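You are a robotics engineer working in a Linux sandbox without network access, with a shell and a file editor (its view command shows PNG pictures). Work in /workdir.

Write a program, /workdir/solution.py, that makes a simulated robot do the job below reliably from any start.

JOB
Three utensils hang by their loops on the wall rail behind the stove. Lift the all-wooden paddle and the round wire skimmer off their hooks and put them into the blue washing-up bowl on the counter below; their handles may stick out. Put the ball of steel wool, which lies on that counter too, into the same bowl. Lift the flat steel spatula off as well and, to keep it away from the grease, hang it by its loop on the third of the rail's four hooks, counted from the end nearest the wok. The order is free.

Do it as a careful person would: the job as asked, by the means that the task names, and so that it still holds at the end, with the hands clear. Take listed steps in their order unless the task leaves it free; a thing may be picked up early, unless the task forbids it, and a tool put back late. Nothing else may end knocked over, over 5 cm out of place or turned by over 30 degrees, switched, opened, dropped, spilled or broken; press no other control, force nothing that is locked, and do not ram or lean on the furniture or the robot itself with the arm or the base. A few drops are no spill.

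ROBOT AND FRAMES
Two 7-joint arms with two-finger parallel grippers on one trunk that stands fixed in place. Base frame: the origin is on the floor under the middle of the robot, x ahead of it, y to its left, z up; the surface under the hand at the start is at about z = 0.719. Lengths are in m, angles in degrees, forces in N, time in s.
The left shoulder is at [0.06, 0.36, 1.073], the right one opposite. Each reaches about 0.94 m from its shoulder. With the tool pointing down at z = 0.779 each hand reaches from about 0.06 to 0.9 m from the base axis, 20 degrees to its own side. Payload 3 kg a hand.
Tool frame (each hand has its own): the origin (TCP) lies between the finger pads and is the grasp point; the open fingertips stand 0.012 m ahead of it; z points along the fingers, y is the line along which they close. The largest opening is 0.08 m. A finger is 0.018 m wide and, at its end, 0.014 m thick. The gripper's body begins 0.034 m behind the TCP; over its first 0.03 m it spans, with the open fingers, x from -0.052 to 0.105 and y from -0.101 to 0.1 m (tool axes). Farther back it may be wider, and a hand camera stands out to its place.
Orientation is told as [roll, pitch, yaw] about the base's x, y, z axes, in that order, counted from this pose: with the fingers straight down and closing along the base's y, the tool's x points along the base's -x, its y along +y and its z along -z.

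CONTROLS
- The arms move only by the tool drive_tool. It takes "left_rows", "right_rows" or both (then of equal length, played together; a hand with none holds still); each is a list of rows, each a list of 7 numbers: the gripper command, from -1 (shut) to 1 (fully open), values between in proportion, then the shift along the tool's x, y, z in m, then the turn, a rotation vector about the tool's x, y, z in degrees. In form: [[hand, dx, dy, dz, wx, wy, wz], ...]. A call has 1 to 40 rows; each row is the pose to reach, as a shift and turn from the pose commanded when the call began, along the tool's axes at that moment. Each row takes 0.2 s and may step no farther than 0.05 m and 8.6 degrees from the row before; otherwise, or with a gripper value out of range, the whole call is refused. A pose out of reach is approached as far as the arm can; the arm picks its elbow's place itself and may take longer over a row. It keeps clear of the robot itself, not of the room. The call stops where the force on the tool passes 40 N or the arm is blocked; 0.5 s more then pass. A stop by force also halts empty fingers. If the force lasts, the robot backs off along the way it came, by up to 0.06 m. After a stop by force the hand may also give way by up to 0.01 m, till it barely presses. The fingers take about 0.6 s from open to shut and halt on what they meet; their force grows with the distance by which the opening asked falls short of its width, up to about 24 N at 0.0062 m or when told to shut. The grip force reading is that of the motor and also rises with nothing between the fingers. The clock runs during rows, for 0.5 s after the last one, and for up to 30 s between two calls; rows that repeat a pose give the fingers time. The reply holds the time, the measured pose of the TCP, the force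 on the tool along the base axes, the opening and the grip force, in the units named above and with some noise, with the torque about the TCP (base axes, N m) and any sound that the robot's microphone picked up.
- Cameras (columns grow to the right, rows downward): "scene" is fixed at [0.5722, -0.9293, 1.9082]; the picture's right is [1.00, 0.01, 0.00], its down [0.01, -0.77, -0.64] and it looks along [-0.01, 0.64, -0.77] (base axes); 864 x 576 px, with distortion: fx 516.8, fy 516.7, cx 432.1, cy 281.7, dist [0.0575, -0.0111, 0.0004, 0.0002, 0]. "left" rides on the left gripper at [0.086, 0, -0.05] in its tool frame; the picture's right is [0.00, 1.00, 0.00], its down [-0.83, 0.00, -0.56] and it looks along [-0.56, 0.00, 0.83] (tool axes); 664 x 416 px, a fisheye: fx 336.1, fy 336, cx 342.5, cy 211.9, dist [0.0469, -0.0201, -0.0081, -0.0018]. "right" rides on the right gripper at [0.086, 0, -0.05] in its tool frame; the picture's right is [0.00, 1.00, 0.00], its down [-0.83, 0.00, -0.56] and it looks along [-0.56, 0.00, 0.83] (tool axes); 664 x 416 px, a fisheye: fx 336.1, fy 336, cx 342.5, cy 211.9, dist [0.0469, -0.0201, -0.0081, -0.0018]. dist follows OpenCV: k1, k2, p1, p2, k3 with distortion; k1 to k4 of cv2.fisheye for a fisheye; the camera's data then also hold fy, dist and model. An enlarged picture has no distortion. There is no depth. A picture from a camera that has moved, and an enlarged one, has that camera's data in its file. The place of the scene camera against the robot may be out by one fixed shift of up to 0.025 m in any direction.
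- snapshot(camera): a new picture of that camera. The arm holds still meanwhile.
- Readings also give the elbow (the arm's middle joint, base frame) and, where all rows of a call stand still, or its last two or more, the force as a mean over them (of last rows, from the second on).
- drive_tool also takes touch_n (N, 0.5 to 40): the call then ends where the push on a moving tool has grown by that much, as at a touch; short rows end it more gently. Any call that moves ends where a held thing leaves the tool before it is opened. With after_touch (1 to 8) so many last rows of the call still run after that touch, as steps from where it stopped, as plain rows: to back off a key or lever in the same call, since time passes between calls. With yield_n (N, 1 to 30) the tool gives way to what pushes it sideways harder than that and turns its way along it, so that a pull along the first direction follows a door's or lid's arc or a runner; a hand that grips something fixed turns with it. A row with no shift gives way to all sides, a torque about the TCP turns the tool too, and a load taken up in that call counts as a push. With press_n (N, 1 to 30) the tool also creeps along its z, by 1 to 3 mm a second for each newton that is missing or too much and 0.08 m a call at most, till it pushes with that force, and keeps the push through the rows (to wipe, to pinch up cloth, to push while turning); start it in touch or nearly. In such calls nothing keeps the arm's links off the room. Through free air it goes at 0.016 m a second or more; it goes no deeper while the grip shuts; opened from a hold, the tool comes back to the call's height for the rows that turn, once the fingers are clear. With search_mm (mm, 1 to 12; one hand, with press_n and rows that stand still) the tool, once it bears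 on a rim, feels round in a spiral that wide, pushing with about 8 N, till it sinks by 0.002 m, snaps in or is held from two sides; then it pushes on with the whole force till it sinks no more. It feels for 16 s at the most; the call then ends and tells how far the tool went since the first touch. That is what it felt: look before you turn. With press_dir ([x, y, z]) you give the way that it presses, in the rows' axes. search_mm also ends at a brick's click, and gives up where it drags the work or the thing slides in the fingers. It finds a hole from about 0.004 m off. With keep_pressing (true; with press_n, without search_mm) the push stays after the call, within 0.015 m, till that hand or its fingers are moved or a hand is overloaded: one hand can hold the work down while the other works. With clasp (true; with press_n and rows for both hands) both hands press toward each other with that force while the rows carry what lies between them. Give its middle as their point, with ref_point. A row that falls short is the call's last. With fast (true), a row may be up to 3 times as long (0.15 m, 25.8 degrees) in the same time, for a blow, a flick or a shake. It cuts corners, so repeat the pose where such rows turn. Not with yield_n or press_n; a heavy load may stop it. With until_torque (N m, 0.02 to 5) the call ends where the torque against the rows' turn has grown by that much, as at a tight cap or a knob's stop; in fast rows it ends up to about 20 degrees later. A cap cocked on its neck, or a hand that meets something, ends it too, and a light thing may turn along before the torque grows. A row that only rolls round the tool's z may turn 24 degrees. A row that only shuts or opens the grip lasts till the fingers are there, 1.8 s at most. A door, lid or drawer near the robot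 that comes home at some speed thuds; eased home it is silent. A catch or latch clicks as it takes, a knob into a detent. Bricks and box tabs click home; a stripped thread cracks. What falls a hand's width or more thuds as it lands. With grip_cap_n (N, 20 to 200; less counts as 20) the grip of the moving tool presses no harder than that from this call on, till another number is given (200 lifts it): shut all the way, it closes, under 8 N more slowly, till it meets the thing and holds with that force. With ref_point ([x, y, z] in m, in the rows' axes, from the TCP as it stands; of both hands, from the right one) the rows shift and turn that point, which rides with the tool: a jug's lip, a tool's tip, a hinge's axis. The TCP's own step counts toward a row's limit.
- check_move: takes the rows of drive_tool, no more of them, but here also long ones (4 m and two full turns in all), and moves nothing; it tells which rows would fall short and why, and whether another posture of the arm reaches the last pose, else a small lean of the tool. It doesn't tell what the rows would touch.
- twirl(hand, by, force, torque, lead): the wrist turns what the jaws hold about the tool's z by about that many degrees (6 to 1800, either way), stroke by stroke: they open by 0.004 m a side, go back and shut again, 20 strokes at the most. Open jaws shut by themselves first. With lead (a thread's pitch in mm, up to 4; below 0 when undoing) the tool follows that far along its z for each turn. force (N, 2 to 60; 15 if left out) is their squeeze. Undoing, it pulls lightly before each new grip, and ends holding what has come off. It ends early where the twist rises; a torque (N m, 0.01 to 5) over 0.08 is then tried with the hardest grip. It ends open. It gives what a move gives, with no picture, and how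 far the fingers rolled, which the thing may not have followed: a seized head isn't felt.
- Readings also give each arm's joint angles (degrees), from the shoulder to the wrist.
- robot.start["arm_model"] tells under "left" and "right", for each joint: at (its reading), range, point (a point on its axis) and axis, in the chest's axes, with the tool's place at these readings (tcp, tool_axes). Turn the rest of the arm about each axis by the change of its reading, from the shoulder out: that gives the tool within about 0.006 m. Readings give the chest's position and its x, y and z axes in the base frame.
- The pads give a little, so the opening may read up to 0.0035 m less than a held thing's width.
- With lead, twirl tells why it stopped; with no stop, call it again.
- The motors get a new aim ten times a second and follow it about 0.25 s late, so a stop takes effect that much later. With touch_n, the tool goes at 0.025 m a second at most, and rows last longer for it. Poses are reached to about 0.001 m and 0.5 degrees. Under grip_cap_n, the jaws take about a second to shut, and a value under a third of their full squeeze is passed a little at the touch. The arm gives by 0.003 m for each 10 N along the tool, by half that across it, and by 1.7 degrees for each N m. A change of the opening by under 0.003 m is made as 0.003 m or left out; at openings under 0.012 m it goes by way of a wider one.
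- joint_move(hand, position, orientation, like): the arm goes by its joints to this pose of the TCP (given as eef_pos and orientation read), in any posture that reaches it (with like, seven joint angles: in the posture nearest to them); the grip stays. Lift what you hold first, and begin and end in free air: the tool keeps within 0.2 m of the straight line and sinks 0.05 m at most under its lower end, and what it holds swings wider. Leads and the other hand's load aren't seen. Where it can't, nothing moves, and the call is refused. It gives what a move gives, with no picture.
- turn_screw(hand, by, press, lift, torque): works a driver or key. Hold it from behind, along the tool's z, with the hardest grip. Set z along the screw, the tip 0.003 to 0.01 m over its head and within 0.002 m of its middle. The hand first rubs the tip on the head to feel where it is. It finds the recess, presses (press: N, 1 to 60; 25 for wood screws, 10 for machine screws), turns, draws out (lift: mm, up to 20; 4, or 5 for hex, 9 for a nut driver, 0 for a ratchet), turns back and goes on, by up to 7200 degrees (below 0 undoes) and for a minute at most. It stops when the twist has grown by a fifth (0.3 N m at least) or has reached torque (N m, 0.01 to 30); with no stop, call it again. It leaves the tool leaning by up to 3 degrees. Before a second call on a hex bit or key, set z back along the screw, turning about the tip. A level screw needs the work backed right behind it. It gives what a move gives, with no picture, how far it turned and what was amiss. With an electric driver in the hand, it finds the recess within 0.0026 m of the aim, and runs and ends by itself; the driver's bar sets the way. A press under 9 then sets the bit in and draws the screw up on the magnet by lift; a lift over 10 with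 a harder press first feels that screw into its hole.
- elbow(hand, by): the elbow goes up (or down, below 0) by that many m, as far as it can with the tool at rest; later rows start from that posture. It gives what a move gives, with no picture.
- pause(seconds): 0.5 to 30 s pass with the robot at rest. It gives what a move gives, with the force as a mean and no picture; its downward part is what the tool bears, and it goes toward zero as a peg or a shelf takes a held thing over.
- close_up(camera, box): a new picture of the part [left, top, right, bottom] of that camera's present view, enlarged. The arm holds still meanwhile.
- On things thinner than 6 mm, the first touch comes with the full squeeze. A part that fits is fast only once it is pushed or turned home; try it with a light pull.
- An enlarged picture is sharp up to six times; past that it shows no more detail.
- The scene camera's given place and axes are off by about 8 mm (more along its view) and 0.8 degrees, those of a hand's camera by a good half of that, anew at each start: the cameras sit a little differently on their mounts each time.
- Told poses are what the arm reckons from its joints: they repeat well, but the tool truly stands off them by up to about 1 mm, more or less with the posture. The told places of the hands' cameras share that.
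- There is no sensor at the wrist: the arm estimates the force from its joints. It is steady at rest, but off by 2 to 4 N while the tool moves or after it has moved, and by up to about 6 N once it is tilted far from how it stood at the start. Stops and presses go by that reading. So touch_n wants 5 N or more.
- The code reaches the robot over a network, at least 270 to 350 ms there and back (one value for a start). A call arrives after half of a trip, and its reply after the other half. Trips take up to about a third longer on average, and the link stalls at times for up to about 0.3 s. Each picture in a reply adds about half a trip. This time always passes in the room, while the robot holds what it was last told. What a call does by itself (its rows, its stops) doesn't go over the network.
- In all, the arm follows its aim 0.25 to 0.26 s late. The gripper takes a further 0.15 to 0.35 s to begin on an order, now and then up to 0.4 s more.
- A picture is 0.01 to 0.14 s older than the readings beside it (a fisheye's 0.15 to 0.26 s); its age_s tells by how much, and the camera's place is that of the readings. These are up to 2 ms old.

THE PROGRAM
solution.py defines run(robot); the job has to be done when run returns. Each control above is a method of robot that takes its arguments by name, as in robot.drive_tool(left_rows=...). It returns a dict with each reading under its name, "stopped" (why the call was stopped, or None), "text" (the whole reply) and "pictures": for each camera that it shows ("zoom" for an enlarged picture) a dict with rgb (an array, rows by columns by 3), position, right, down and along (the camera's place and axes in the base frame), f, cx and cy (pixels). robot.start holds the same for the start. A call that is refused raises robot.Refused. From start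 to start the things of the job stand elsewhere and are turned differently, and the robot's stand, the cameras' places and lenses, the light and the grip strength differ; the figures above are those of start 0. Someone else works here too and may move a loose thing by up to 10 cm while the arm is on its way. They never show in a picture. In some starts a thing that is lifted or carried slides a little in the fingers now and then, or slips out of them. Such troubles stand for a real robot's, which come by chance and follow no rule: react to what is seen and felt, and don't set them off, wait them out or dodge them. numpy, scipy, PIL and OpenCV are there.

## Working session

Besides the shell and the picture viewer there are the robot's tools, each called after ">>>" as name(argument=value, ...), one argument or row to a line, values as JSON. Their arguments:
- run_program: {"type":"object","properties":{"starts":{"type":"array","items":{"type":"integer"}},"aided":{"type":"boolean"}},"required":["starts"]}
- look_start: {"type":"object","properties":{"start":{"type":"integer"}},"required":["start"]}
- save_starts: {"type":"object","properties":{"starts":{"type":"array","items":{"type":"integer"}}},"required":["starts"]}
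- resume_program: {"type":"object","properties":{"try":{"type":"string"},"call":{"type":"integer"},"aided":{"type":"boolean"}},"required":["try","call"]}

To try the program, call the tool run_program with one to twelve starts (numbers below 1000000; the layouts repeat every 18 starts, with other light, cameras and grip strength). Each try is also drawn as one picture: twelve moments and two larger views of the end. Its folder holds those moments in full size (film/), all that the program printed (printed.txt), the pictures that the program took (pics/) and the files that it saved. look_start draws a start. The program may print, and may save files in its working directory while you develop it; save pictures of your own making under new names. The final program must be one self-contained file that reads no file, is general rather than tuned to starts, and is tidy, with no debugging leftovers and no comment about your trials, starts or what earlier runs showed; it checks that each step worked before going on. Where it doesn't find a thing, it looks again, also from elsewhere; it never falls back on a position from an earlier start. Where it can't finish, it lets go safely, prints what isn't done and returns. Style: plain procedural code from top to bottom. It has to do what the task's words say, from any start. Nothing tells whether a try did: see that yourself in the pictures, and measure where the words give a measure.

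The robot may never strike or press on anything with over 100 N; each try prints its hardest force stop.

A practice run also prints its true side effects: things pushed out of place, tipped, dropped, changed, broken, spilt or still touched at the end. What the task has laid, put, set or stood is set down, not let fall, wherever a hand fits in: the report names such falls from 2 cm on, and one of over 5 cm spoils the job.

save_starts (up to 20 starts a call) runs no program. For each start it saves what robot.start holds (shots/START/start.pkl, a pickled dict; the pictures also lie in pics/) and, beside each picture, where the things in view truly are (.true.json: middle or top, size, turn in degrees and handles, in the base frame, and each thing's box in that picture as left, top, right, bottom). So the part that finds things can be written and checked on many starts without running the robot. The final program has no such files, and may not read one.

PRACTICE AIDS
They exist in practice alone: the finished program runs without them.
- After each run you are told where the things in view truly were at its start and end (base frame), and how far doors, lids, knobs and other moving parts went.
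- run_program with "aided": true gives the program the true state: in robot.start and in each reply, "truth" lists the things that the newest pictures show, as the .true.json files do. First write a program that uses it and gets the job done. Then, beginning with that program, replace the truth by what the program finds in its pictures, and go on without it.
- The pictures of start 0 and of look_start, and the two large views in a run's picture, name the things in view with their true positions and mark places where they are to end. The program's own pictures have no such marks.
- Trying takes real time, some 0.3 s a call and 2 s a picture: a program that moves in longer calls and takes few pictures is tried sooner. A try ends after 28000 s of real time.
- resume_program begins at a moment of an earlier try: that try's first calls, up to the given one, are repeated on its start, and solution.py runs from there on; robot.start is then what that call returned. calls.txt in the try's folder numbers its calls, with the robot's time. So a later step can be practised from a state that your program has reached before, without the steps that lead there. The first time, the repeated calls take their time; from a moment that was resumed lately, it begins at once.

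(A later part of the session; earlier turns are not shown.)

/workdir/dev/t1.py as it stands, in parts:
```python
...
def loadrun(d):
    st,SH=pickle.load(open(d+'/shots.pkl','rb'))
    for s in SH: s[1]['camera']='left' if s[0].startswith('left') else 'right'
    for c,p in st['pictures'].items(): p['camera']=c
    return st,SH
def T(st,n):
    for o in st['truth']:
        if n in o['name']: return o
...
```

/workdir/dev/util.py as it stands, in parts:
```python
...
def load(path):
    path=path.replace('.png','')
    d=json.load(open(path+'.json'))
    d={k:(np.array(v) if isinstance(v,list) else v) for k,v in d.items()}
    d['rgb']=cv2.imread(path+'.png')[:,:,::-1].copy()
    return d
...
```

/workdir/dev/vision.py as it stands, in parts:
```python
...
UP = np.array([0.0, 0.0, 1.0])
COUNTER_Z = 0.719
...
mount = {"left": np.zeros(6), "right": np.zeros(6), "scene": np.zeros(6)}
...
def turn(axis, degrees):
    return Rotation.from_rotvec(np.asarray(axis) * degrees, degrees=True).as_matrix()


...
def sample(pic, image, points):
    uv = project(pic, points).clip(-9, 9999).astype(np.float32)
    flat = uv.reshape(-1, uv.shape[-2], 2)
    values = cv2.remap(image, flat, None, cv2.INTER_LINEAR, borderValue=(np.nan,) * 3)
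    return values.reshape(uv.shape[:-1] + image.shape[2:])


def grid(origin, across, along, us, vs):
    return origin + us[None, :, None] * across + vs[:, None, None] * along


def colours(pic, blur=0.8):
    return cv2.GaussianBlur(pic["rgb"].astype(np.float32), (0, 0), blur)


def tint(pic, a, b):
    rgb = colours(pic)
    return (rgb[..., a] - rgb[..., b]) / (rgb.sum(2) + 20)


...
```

View /workdir/pics/a.png

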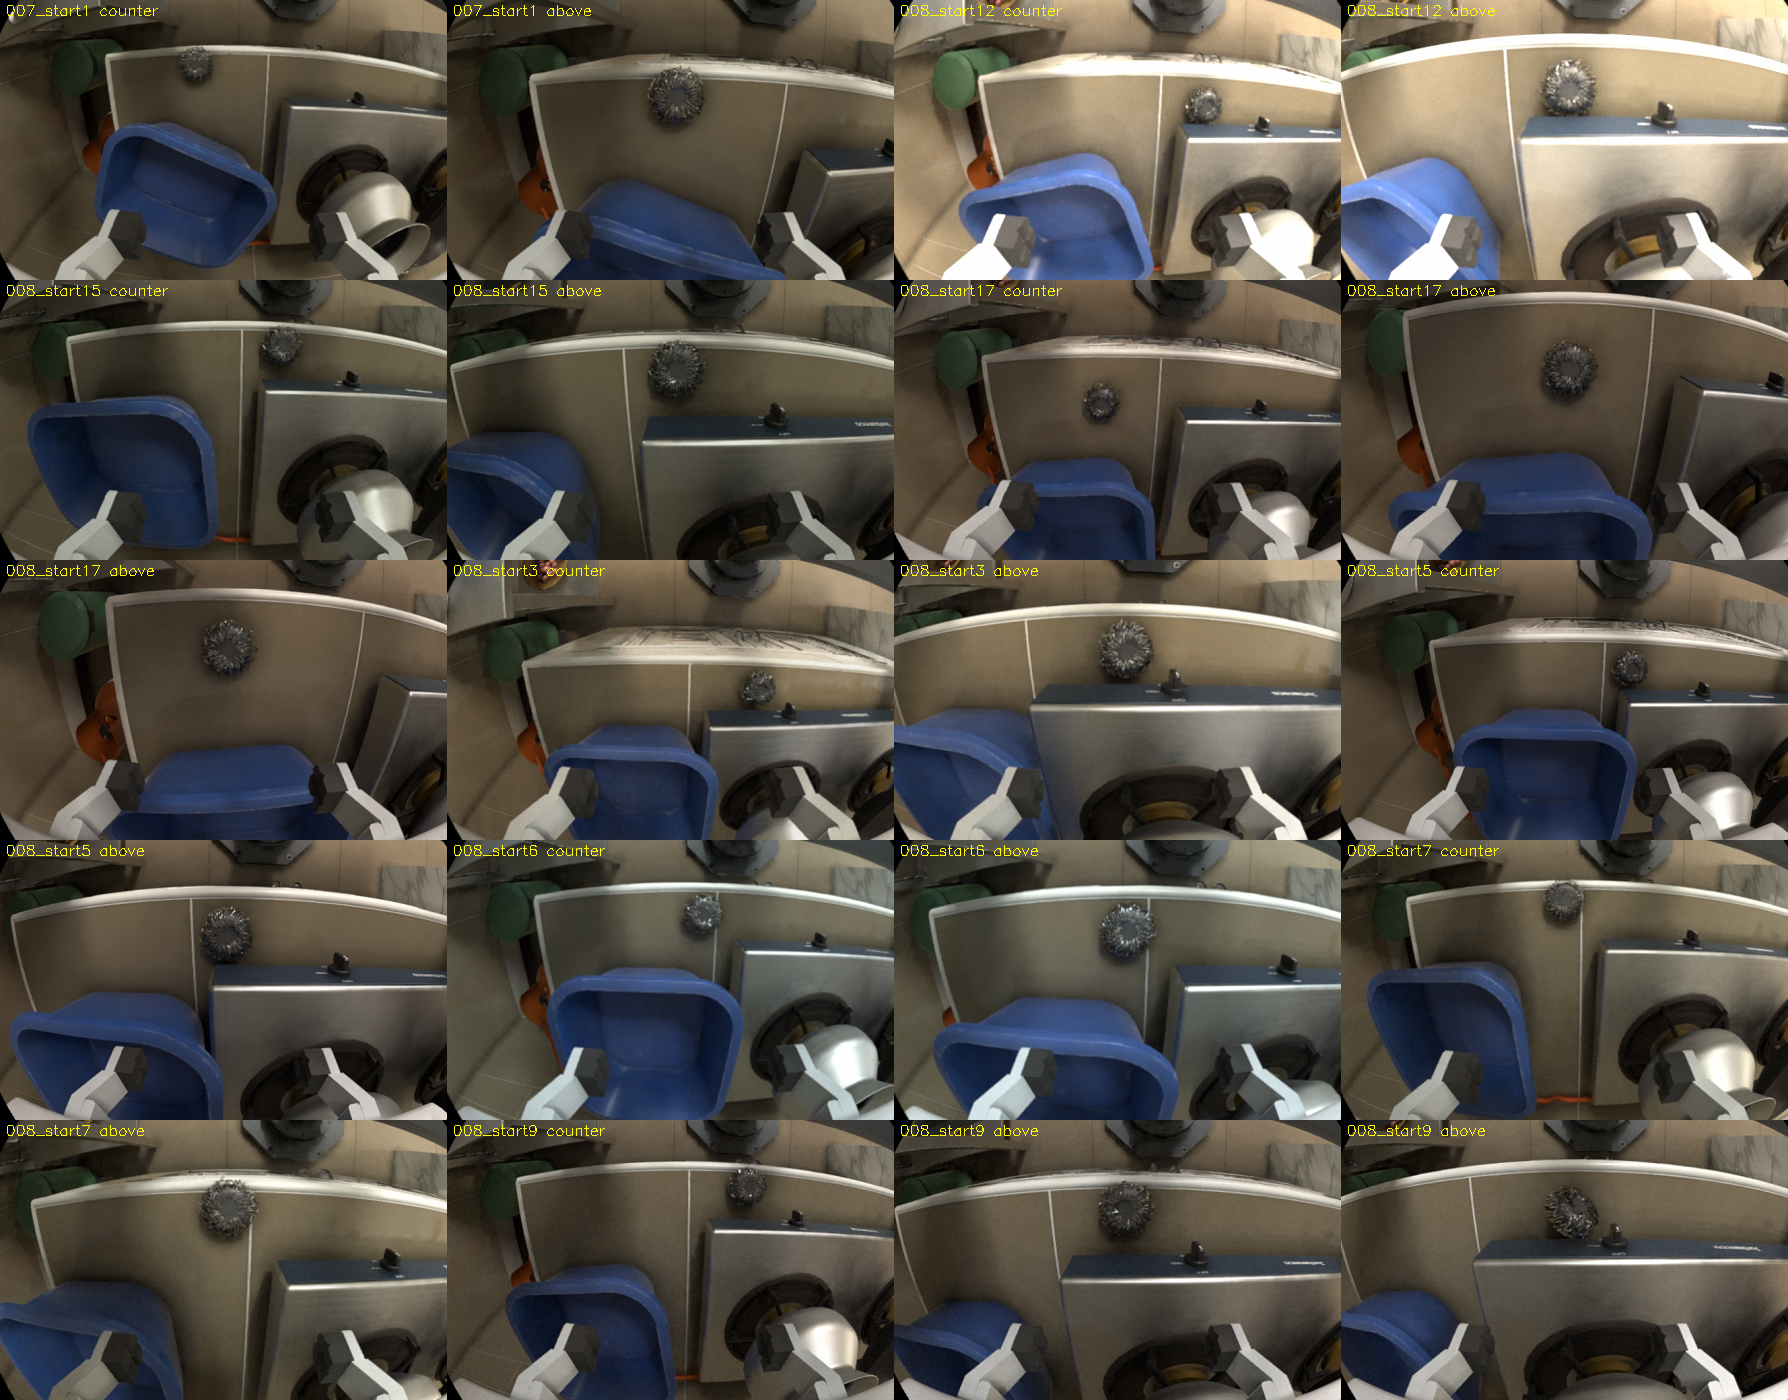

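```bash
cd /workdir/dev; cat >> vision.py <<'E'


# ---- counter
EAST, NORTH = np.array([1.0, 0.0, 0.0]), np.array([0.0, 1.0, 0.0])
WOOL_RADIUS = 0.037
RIM_Z, RIM_HALF, RIM_CORNER = 0.869, np.array([0.18, 0.16]), 0.08


def level_plane(centre, z, half, cell):
    steps = np.arange(-half, half + cell / 2, cell)
    return grid(np.array([centre[0], centre[1], z]), NORTH, EAST, steps, steps)


def find_wool(pic, centre, half, z=COUNTER_Z + 0.022):
    cell = 0.0015
    plane = level_plane(centre, z, half + 0.06, cell)
    light = np.log(colours(pic, 0.6).mean(2) + 8)
    light = sample(pic, light, plane)
    hidden = np.isnan(light)
    light = np.nan_to_num(light)
    rough = np.abs(light - cv2.medianBlur(light, 5))
    rough = np.minimum(cv2.GaussianBlur(rough, (0, 0), 1.0), 0.06) / 0.06
    rough[cv2.dilate(hidden.astype(np.uint8), np.ones((7, 7))) > 0] = 0
    u, v = np.mgrid[-36:37, -36:37] * cell
    radius, sector = np.hypot(u, v), ((np.arctan2(u, v) / np.pi + 1) * 4).astype(int) % 8
    mean = lambda part: cv2.filter2D(rough, -1, (part / part.sum()).astype(np.float32))
    inner = [mean((sector == k) & (radius > 0.015) & (radius < WOOL_RADIUS - 0.002)) for k in range(8)]
    outer = [mean((sector == k) & (radius > WOOL_RADIUS + 0.004) & (radius < 0.054)) for k in range(8)]
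    score = np.mean(np.sort(inner, 0)[:3], 0) - np.median(outer, 0)
    score = score[40:-40, 40:-40]
    best = np.unravel_index(score.argmax(), score.shape)
    return plane[40:-40, 40:-40][best], score[best], score, rough
E
cat > t2.py <<'E'
from t1 import *
cal=pickle.load(open('cal.pkl','rb')); ims=[]
for d in cal:
    st,SH=loadrun(d); mount.update(cal[d][0])
    for tag,pic,p,o,tr in SH:
        if tag in('counter','above','again','prewool'):
            s=T({'truth':tr},'scourer')
            if not s: continue
            s=np.array(s['centre']); t0=time.time()
            c,sc,S,r=find_wool(pic,(0.45,-0.3),0.4) if tag=='counter' else find_wool(pic,s,0.15)
            b=np.unravel_index(S.argmax(),S.shape); S2=S.copy(); cv2.circle(S2,(int(b[1]),int(b[0])),30,0,-1)
            print(d[8:],tag,(c-s)*1e3,'score %.2f next %.2f t %.2f'%(sc,S2.max(),time.time()-t0))
            if tag in('counter','above'): ims.append(cv2.resize(np.clip(r*255,0,255).astype(np.uint8),(320,320),interpolation=cv2.INTER_AREA))
while len(ims)%5: ims.append(ims[0]*0)
cv2.imwrite('../pics/a.png',np.vstack([np.hstack(ims[i:i+5]) for i in range(0,len(ims),5)]))
E
python t2.py
```

```text
007_start1 counter [1.5 1.  4. ] score 0.66 next 0.20 t 0.34
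007_start1 above [1.5 0.  4. ] score 0.78 next 0.13 t 0.07
007_start1 prewool [7.5 3.  4. ] score 0.88 next 0.25 t 0.07
008_start12 counter [-2.5 -0.5  4. ] score 0.57 next 0.18 t 0.30
008_start12 above [-1.5  0.   4. ] score 0.75 next 0.14 t 0.07
008_start12 prewool [22.5 -3.   4. ] score 0.65 next 0.53 t 0.08
008_start15 counter [1. 0. 4.] score 0.62 next 0.21 t 0.29
008_start15 above [ 3.  -1.5  4. ] score 0.67 next 0.21 t 0.07
008_start15 prewool [27.  3.  4.] score 0.60 next 0.58 t 0.07
008_start17 counter [-6.  -1.5  4. ] score 0.74 next 0.25 t 0.29
008_start17 above [-1.5 -1.5  4. ] score 0.80 next 0.13 t 0.07
008_start17 prewool [1.5 1.5 4. ] score 0.79 next 0.18 t 0.07
008_start17 again [-1.5  1.5  4. ] score 0.83 next 0.07 t 0.07
008_start17 above [ 0.  -1.5  4. ] score 0.80 next 0.24 t 0.07
008_start17 prewool [0. 0. 4.] score 0.81 next 0.16 t 0.07
008_start3 counter [-1.5  0.5  4. ] score 0.53 next 0.30 t 0.28
008_start3 above [-1.5  1.5  4. ] score 0.74 next 0.20 t 0.07
008_start3 prewool [-16.5   3.    4. ] score 0.55 next 0.45 t 0.07
008_start5 counter [ 2.  -2.5  4. ] score 0.69 next 0.24 t 0.29
008_start5 above [ 6.  -1.5  4. ] score 0.72 next 0.19 t 0.07
008_start5 prewool [24.  0.  4.] score 0.56 next 0.49 t 0.07
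008_start6 counter [-5. -2.  4.] score 0.67 next 0.19 t 0.32
008_start6 above [0. 0. 4.] score 0.79 next 0.19 t 0.07
008_start6 prewool [ 7.5 -1.5  4. ] score 0.68 next 0.26 t 0.07
008_start7 counter [-2.5 -1.   4. ] score 0.66 next 0.26 t 0.28
008_start7 above [-3.   1.5  4. ] score 0.64 next 0.22 t 0.07
008_start7 prewool [-1.5 -1.5  4. ] score 0.73 next 0.20 t 0.07
008_start9 counter [-0.5 -1.5  4. ] score 0.59 next 0.27 t 0.30
008_start9 above [ 3.  -1.5  4. ] score 0.63 next 0.22 t 0.08
008_start9 prewool [-16.5   1.5   4. ] score 0.50 next 0.39 t 0.07
008_start9 again [  0.   -1.5 -10. ] score 0.31 next 0.13 t 0.07
008_start9 above [  6.  -3. -10.] score 0.60 next 0.30 t 0.07
008_start9 prewool [-16.5  -1.5 -10. ] score 0.27 next 0.21 t 0.08
```

View /workdir/pics/a.png

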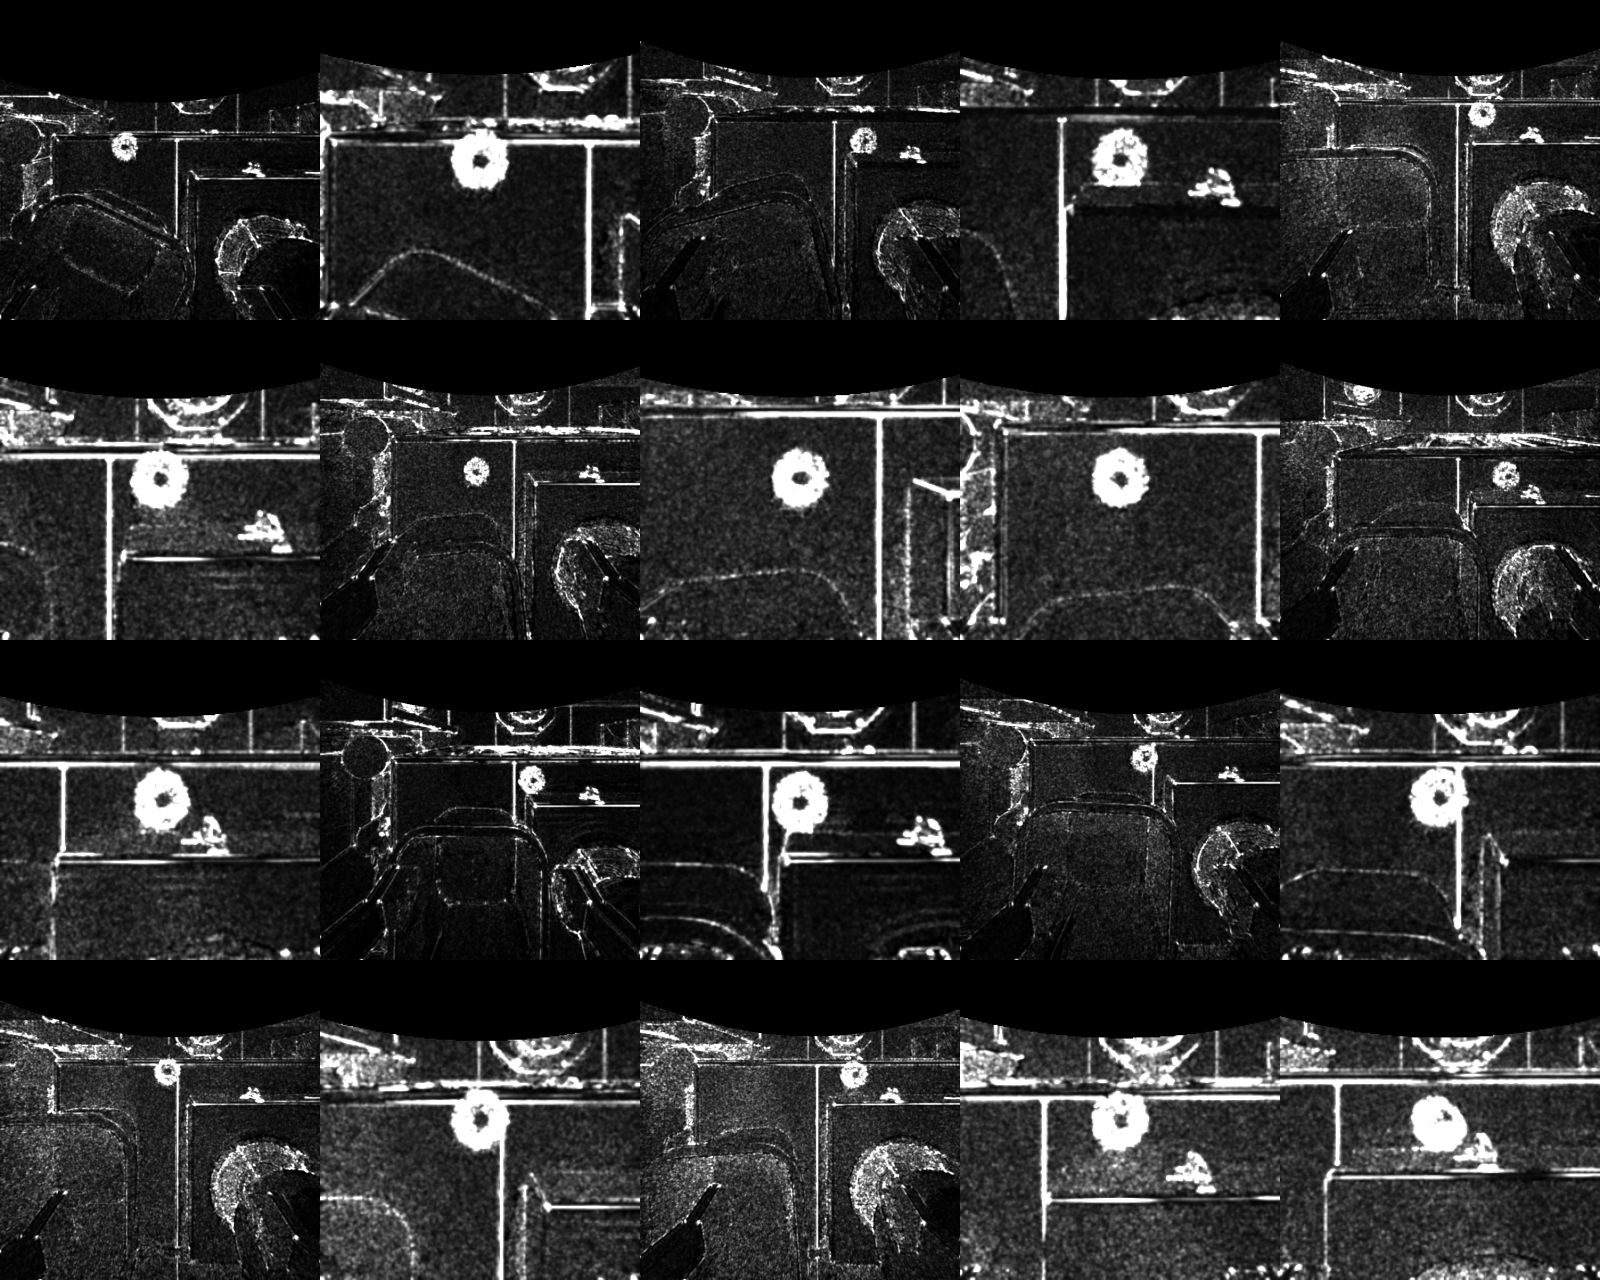

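```bash
cd /workdir/dev; cat > t3.py <<'E'
from t1 import *
cal=pickle.load(open('cal.pkl','rb')); ims=[]
for d in list(cal)[:9]:
    st,SH=loadrun(d); mount.update(cal[d][0])
    for tag,pic,p,o,tr in SH:
        if tag in('counter',):
            a=tint(pic,2,0); b=tint(pic,2,1)
            m=np.median(a),np.median(b)
            print(d,m)
            ims.append(np.hstack([cv2.resize(np.clip(128+x*400,0,255).astype(np.uint8),(400,250),interpolation=cv2.INTER_AREA) for x in (a,b)]))
while len(ims)%2: ims.append(ims[0]*0)
cv2.imwrite('../pics/a.png',cv2.applyColorMap(np.vstack([np.hstack(ims[i:i+2]) for i in range(0,len(ims),2)]),cv2.COLORMAP_TURBO))
for d in list(cal)[:9]:
    st,SH=loadrun(d); mount.update(cal[d][0]); c=np.array(T(st,'paddle')['centre']); b=np.array(T(st,'bowl')['centre'])
    pic=[s[1] for s in SH if s[0]=='counter'][0]
    rgb=colours(pic)
    def at(P): 
        v=np.nanmean(sample(pic,rgb,grid(np.array(P),NORTH,EAST,np.linspace(-.02,.02,5),np.zeros(1)))[0],0); return v.round(), ((v[2]-v[0])/(v.sum()+20)*100).round(),((v[2]-v[1])/(v.sum()+20)*100).round()
    print(d[8:],'panel',at([c[0]-0.479,c[1]+0.25,0.775]),'counter',at([c[0]-0.5,c[1]-0.1,0.719]),'top',at([c[0]-0.45,c[1]+0.25,0.808]),'bowl',at([b[0]+0.05,b[1],0.725]))
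E
python t3.py
```

```text
../runs/007_start1 (np.float32(-0.10252613), np.float32(-0.06729577))
../runs/008_start12 (np.float32(-0.08511935), np.float32(-0.052346434))
../runs/008_start15 (np.float32(-0.06837216), np.float32(-0.054340776))
../runs/008_start17 (np.float32(-0.09243839), np.float32(-0.053813078))
../runs/008_start3 (np.float32(-0.07310805), np.float32(-0.050593227))
../runs/008_start5 (np.float32(-0.07008414), np.float32(-0.042776197))
../runs/008_start6 (np.float32(-0.021206228), np.float32(-0.029730584))
../runs/008_start7 (np.float32(-0.080219686), np.float32(-0.056248736))
../runs/008_start9 (np.float32(-0.08199763), np.float32(-0.050300337))
007_start1 panel (array([49., 50., 50.], dtype=float32), np.float32(1.0), np.float32(-0.0)) counter (array([57., 50., 37.], dtype=float32), np.float32(-12.0), np.float32(-8.0)) top (array([93., 88., 75.], dtype=float32), np.float32(-7.0), np.float32(-5.0)) bowl (array([35., 46., 74.], dtype=float32), np.float32(22.0), np.float32(16.0))
008_start12 panel (array([ 92., 103., 113.], dtype=float32), np.float32(6.0), np.float32(3.0)) counter (array([134., 119.,  94.], dtype=float32), np.float32(-11.0), np.float32(-7.0)) top (array([173., 162., 142.], dtype=float32), np.float32(-6.0), np.float32(-4.0)) bowl (array([ 78.,  95., 142.], dtype=float32), np.float32(19.0), np.float32(14.0))
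008_start15 panel (array([39., 44., 46.], dtype=float32), np.float32(5.0), np.float32(2.0)) counter (array([48., 44., 34.], dtype=float32), np.float32(-10.0), np.float32(-7.0)) top (array([86., 84., 73.], dtype=float32), np.float32(-5.0), np.float32(-4.0)) bowl (array([30., 41., 65.], dtype=float32), np.float32(23.0), np.float32(15.0))
008_start17 panel (array([50., 53., 58.], dtype=float32), np.float32(5.0), np.float32(3.0)) counter (array([69., 60., 48.], dtype=float32), np.float32(-11.0), np.float32(-6.0)) top (array([84., 79., 71.], dtype=float32), np.float32(-5.0), np.float32(-3.0)) bowl (array([29., 36., 58.], dtype=float32), np.float32(20.0), np.float32(15.0))
008_start3 panel (array([38., 43., 47.], dtype=float32), np.float32(6.0), np.float32(3.0)) counter (array([75., 67., 52.], dtype=float32), np.float32(-11.0), np.float32(-7.0)) top (array([78., 75., 68.], dtype=float32), np.float32(-4.0), np.float32(-3.0)) bowl (array([40., 49., 74.], dtype=float32), np.float32(19.0), np.float32(14.0))
008_start5 panel (array([46., 50., 56.], dtype=float32), np.float32(6.0), np.float32(4.0)) counter (array([57., 49., 38.], dtype=float32), np.float32(-12.0), np.float32(-7.0)) top (array([79., 74., 67.], dtype=float32), np.float32(-5.0), np.float32(-3.0)) bowl (array([34., 42., 66.], dtype=float32), np.float32(20.0), np.float32(15.0))
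008_start6 panel (array([59., 67., 74.], dtype=float32), np.float32(7.0), np.float32(3.0)) counter (array([56., 54., 45.], dtype=float32), np.float32(-6.0), np.float32(-5.0)) top (array([ 97., 102.,  96.], dtype=float32), np.float32(-0.0), np.float32(-2.0)) bowl (array([40., 56., 91.], dtype=float32), np.float32(24.0), np.float32(17.0))
008_start7 panel (array([57., 60., 59.], dtype=float32), np.float32(1.0), np.float32(-0.0)) counter (array([62., 56., 43.], dtype=float32), np.float32(-11.0), np.float32(-7.0)) top (array([103.,  98.,  84.], dtype=float32), np.float32(-6.0), np.float32(-4.0)) bowl (array([33., 44., 68.], dtype=float32), np.float32(21.0), np.float32(14.0))
008_start9 panel (array([44., 47., 52.], dtype=float32), np.float32(5.0), np.float32(3.0)) counter (array([60., 53., 41.], dtype=float32), np.float32(-11.0), np.float32(-7.0)) top (array([86., 81., 71.], dtype=float32), np.float32(-6.0), np.float32(-4.0)) bowl (array([33., 43., 70.], dtype=float32), np.float32(22.0), np.float32(16.0))
```

View /workdir/pics/a.png

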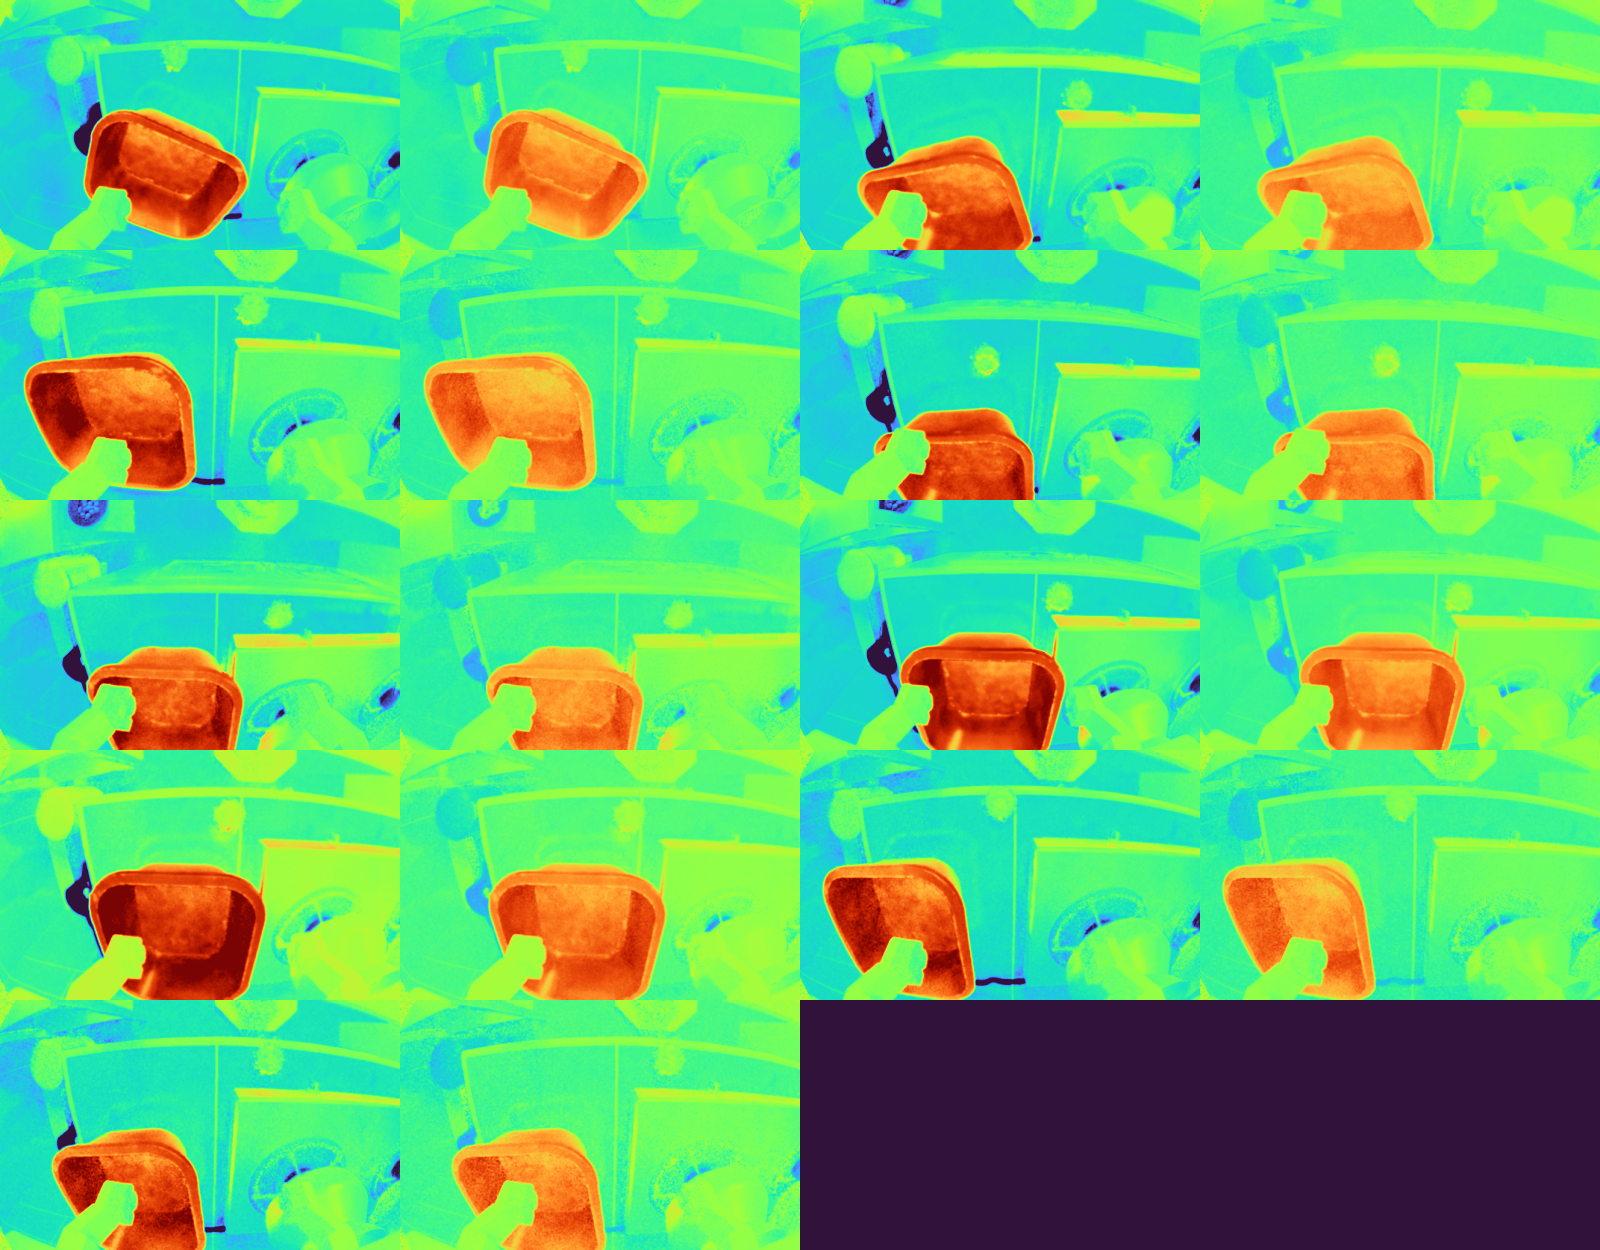

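```bash
cd /workdir/dev; python - <<'E'
s=open('vision.py').read()
s=s.replace("""    score = score[40:-40, 40:-40]
    best = np.unravel_index(score.argmax(), score.shape)
    return plane[40:-40, 40:-40][best], score[best], score, rough
""","""    score, plane = score[40:-40, 40:-40], plane[40:-40, 40:-40]
    near = np.linalg.norm(plane - plane.reshape(-1, 3)[score.argmax()], axis=2) < 0.02
    weight = np.maximum(score - 0.6 * score.max(), 0) * near + 1e-12
    return np.tensordot(weight, plane, 2) / weight.sum(), score.max(), score, rough
""")
s+='''

def beyond_rim(offsets, yaw):
    local = np.abs(offsets[..., :2] @ turn(UP, yaw)[:2, :2]) - (RIM_HALF - RIM_CORNER)
    return np.linalg.norm(np.maximum(local, 0), axis=-1) + np.minimum(local.max(-1), 0) - RIM_CORNER


def find_bowl(pic):
    blue = tint(pic, 2, 1)
    blue = np.clip((blue - np.percentile(blue, 25) - 0.10) / 0.06, 0, 1)
    centre, yaws = (0.6, -0.2), np.arange(-90, 90, 6)
    for cell, half, band in ((0.008, 0.6, 0.02), (0.002, 0.02, 0.008)):
        pad = int(0.24 / cell)
        plane = level_plane(centre, RIM_Z, half + pad * cell, cell)
        seen = np.nan_to_num(sample(pic, blue, plane) - 0.5)
        offsets = level_plane((0, 0), 0, pad * cell, cell)
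        matches = []
        for yaw in yaws:
            out = beyond_rim(offsets, yaw) / band
            shape = (-np.clip(out * 4, -1, 1) * np.clip(2 - 2 * np.abs(out), 0, 1)).astype(np.float32)
            match = cv2.matchTemplate(seen, shape / shape.clip(0).sum(), cv2.TM_CCORR)
            _, score, _, (column, row) = cv2.minMaxLoc(match)
            matches.append((score, yaw, plane[row + pad, column + pad]))
        score, yaw, centre = max(matches, key=lambda m: m[0])
        yaws = yaw + np.arange(-8, 9)
    return centre, yaw, score


def find_stove(pic):
    blue = tint(pic, 2, 0)
    xs, ys = np.arange(0.25, 0.75, 0.002), np.arange(-0.9, 0.9, 0.005)
    band = lambda *heights: np.mean([sample(pic, blue, grid(z * UP, NORTH, EAST, ys, xs)) for z in heights], 0)
    inside = np.minimum(band(0.752, 0.762, 0.772), band(0.78, 0.79, 0.798))
    contrast = np.nan_to_num(inside - np.maximum(band(0.725, 0.735), band(0.812, 0.822))).clip(0, 0.1)
    row = contrast.sum(1).argmax()
    panel = (contrast[row - 2:row + 3].max(0) > 0.03).astype(np.uint8)[None]
    panel = cv2.morphologyEx(panel, cv2.MORPH_OPEN, np.ones((1, 3), np.uint8))
    panel = cv2.morphologyEx(panel, cv2.MORPH_CLOSE, np.ones((1, 17), np.uint8))
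    count, labels = cv2.connectedComponents(panel)
    span = max((ys[labels[0] == k] for k in range(1, count)), key=len, default=[])
    return (xs[row], span[0], span[-1], contrast[row].sum()) if len(span) > 25 else None
'''
open('vision.py','w').write(s)
E
python t2.py | grep -v prewool; cat > t4.py <<'E'
from t1 import *
cal=pickle.load(open('cal.pkl','rb')); ims=[]
for d in list(cal)[:9]:
    st,SH=loadrun(d); mount.update(cal[d][0]); c=np.array(T(st,'paddle')['centre'])
    for tag,pic,p,o,tr in SH:
        if tag=='counter' or tag.startswith('bowl') or tag.startswith('laid'):
            b=T({'truth':tr},'bowl') or T(st,'bowl'); t0=time.time()
            ce,yaw,sc=find_bowl(pic)
            print(d[8:],tag,(ce-b['centre'])[:2]*1e3,'yaw err',(yaw-b['yaw']+90)%180-90,'score %.2f t %.2f'%(sc,time.time()-t0))
        if tag in('counter','above'):
            r=find_stove(pic); print(d[8:],tag,'      stove',None if r is None else (np.array(r)-[c[0]-0.479,c[1]+0.205,c[1]+0.205,0])*1e3)
E
python t4.py
```

```text
007_start1 counter [-0.9  0.   4. ] score 0.66 next 0.20 t 0.47
007_start1 above [ 1.9 -0.2  4. ] score 0.78 next 0.13 t 0.11
008_start12 counter [-2.4 -0.8  4. ] score 0.57 next 0.18 t 0.44
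008_start12 above [0.7 0.1 4. ] score 0.75 next 0.14 t 0.11
008_start15 counter [ 0.2 -0.6  4. ] score 0.62 next 0.21 t 0.43
008_start15 above [ 1.9 -0.8  4. ] score 0.67 next 0.21 t 0.11
008_start17 counter [-3.3 -0.5  4. ] score 0.74 next 0.25 t 0.44
008_start17 above [-1.5 -0.4  4. ] score 0.80 next 0.13 t 0.11
008_start17 again [-2.6  1.6  4. ] score 0.83 next 0.07 t 0.10
008_start17 above [-1.7 -0.3  4. ] score 0.80 next 0.24 t 0.10
008_start3 counter [-2.2  0.3  4. ] score 0.53 next 0.30 t 0.43
008_start3 above [0.8 1.7 4. ] score 0.74 next 0.20 t 0.11
008_start5 counter [ 3.7 -0.5  4. ] score 0.69 next 0.24 t 0.42
008_start5 above [5.7 0.1 4. ] score 0.72 next 0.19 t 0.11
008_start6 counter [-4.  -1.7  4. ] score 0.67 next 0.19 t 0.42
008_start6 above [-2.5 -1.   4. ] score 0.79 next 0.19 t 0.11
008_start7 counter [-2.7  0.2  4. ] score 0.66 next 0.26 t 0.42
008_start7 above [0.8 0.5 4. ] score 0.64 next 0.22 t 0.11
008_start9 counter [ 1.3 -3.   4. ] score 0.59 next 0.27 t 0.43
008_start9 above [ 2.2 -0.5  4. ] score 0.63 next 0.22 t 0.11
008_start9 again [ -4.5  -1.5 -10. ] score 0.31 next 0.13 t 0.11
008_start9 above [  6.7  -3.3 -10. ] score 0.60 next 0.30 t 0.11
007_start1 counter [-3.  0.] yaw err 0.0 score 0.62 t 0.20
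007_start1 counter       stove [   5.   310.   435.  2133.4]
007_start1 above       stove [   7.     5.   135.  2105.9]
007_start1 bowl wool [-1.  2.] yaw err 0.0 score 0.70 t 0.20
007_start1 laid wool [-1.  2.] yaw err -1.0 score 0.55 t 0.18
007_start1 bowl paddle [-1.  2.] yaw err 0.0 score 0.50 t 0.19
007_start1 laid paddle [-1.  2.] yaw err -1.0 score 0.69 t 0.18
007_start1 bowl skimmer [-1.  2.] yaw err -1.0 score 0.49 t 0.18
007_start1 laid skimmer [-1.  2.] yaw err -1.0 score 0.68 t 0.19
008_start12 counter [-11.   0.] yaw err 1.0 score 0.30 t 0.18
008_start12 counter       stove [   5.    10.   375.  3304.4]
008_start12 above       stove [   3.     0.   350.  3455.7]
008_start12 bowl wool [-5.  2.] yaw err 0.0 score 0.63 t 0.21
008_start12 laid wool [-5.  2.] yaw err 0.0 score 0.50 t 0.23
008_start12 bowl paddle [-5.  2.] yaw err 0.0 score 0.49 t 0.22
008_start12 laid paddle [-3.  2.] yaw err 0.0 score 0.68 t 0.23
008_start12 bowl skimmer [-3.  2.] yaw err 0.0 score 0.50 t 0.22
008_start12 laid skimmer [-3.  2.] yaw err 0.0 score 0.67 t 0.21
008_start15 counter [-6.  2.] yaw err 1.0 score 0.64 t 0.22
008_start15 counter       stove [  37.  -495.  -165.  3253.2]
008_start15 above       stove [   5.     0.   355.  6023.6]
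008_start15 bowl wool [-2.  0.] yaw err 0.0 score 0.59 t 0.21
008_start15 laid wool [-4.  0.] yaw err 0.0 score 0.50 t 0.20
008_start15 bowl paddle [-4.  2.] yaw err 0.0 score 0.51 t 0.20
008_start15 laid paddle [-4.  2.] yaw err 0.0 score 0.63 t 0.18
008_start15 bowl skimmer [-4.  2.] yaw err 0.0 score 0.51 t 0.19
008_start15 laid skimmer [-4.  0.] yaw err 0.0 score 0.61 t 0.18
008_start17 counter [-52.  -6.] yaw err 4.0 score 0.25 t 0.19
008_start17 counter       stove [   5.     5.   385.  4331.1]
008_start17 above       stove None
008_start17 above       stove None
008_start17 bowl wool [-2.  2.] yaw err 1.0 score 0.59 t 0.20
008_start17 laid wool [-4.  2.] yaw err 0.0 score 0.56 t 0.17
008_start17 bowl paddle [-4.  2.] yaw err 0.0 score 0.47 t 0.18
008_start17 laid paddle [-4.  2.] yaw err 0.0 score 0.59 t 0.20
008_start17 bowl skimmer [-4.  2.] yaw err 0.0 score 0.48 t 0.18
008_start17 laid skimmer [-4.  2.] yaw err 1.0 score 0.62 t 0.18
008_start3 counter [-4.  3.] yaw err 0.0 score 0.32 t 0.20
008_start3 counter       stove [   5.    5.  460. 5796.]
008_start3 above       stove [   5.     0.   395.  4346.6]
008_start3 bowl wool [2. 3.] yaw err 0.0 score 0.53 t 0.18
008_start3 laid wool [-2.  3.] yaw err 0.0 score 0.49 t 0.21
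008_start3 bowl paddle [-2.  3.] yaw err 0.0 score 0.50 t 0.22
008_start3 laid paddle [0. 3.] yaw err 0.0 score 0.69 t 0.22
008_start3 bowl skimmer [-2.  3.] yaw err 0.0 score 0.49 t 0.22
008_start3 laid skimmer [0. 3.] yaw err 0.0 score 0.68 t 0.23
008_start5 counter [-3.  0.] yaw err 1.0 score 0.37 t 0.22
008_start5 counter       stove [   7.     5.   405.  5773.9]
008_start5 above       stove [   7.     5.   345.  5455.3]
008_start5 bowl wool [3. 0.] yaw err 0.0 score 0.52 t 0.22
008_start5 laid wool [-1.  2.] yaw err -1.0 score 0.52 t 0.21
008_start5 bowl paddle [-1.  0.] yaw err 0.0 score 0.54 t 0.20
008_start5 laid paddle [-1.  0.] yaw err 0.0 score 0.69 t 0.20
008_start5 bowl skimmer [-1.  0.] yaw err 0.0 score 0.55 t 0.18
008_start5 laid skimmer [-1.  0.] yaw err 0.0 score 0.68 t 0.20
008_start6 counter [-7. -1.] yaw err 0.0 score 0.50 t 0.18
008_start6 counter       stove [   1.     5.   340.  3282.5]
008_start6 above       stove [   1.     5.   250.  3961.8]
008_start6 bowl wool [-1. -3.] yaw err -1.0 score 0.21 t 0.18
008_start6 laid wool [-4. -2.] yaw err -1.0 score 0.25 t 0.17
008_start6 bowl paddle [-6.  0.] yaw err 0.0 score 0.49 t 0.20
008_start6 laid paddle [-4. -2.] yaw err 0.0 score 0.67 t 0.17
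008_start6 bowl skimmer [-4.  0.] yaw err 0.0 score 0.50 t 0.17
008_start6 laid skimmer [-4. -2.] yaw err 0.0 score 0.67 t 0.20
008_start7 counter [-6.  3.] yaw err 0.0 score 0.61 t 0.17
008_start7 counter       stove [   3.   155.   395.  2825.4]
008_start7 above       stove [   5.     5.   260.  4368.6]
008_start7 bowl wool [-2.  1.] yaw err 0.0 score 0.52 t 0.20
008_start7 laid wool [-2.  1.] yaw err 0.0 score 0.56 t 0.17
008_start7 bowl paddle [-4.  1.] yaw err 0.0 score 0.50 t 0.17
008_start7 laid paddle [-2.  1.] yaw err 0.0 score 0.68 t 0.18
008_start7 bowl skimmer [-2.  1.] yaw err 0.0 score 0.50 t 0.23
008_start7 laid skimmer [-2.  1.] yaw err 0.0 score 0.67 t 0.22
008_start9 counter [-5.  0.] yaw err -1.0 score 0.38 t 0.23
008_start9 counter       stove [   3.     5.   405.  3780.5]
008_start9 above       stove [   5.     0.   395.  7166.5]
008_start9 above       stove [   5.    -5.   415.  6079.5]
008_start9 bowl wool [3. 2.] yaw err 0.0 score 0.50 t 0.22
008_start9 laid wool [-3.  0.] yaw err 1.0 score 0.52 t 0.22
008_start9 bowl paddle [-5.  2.] yaw err 0.0 score 0.50 t 0.21
008_start9 laid paddle [-3.  0.] yaw err 0.0 score 0.64 t 0.23
008_start9 bowl skimmer [-3.  0.] yaw err 0.0 score 0.50 t 0.23
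008_start9 laid skimmer [-1.  0.] yaw err 0.0 score 0.63 t 0.22
```

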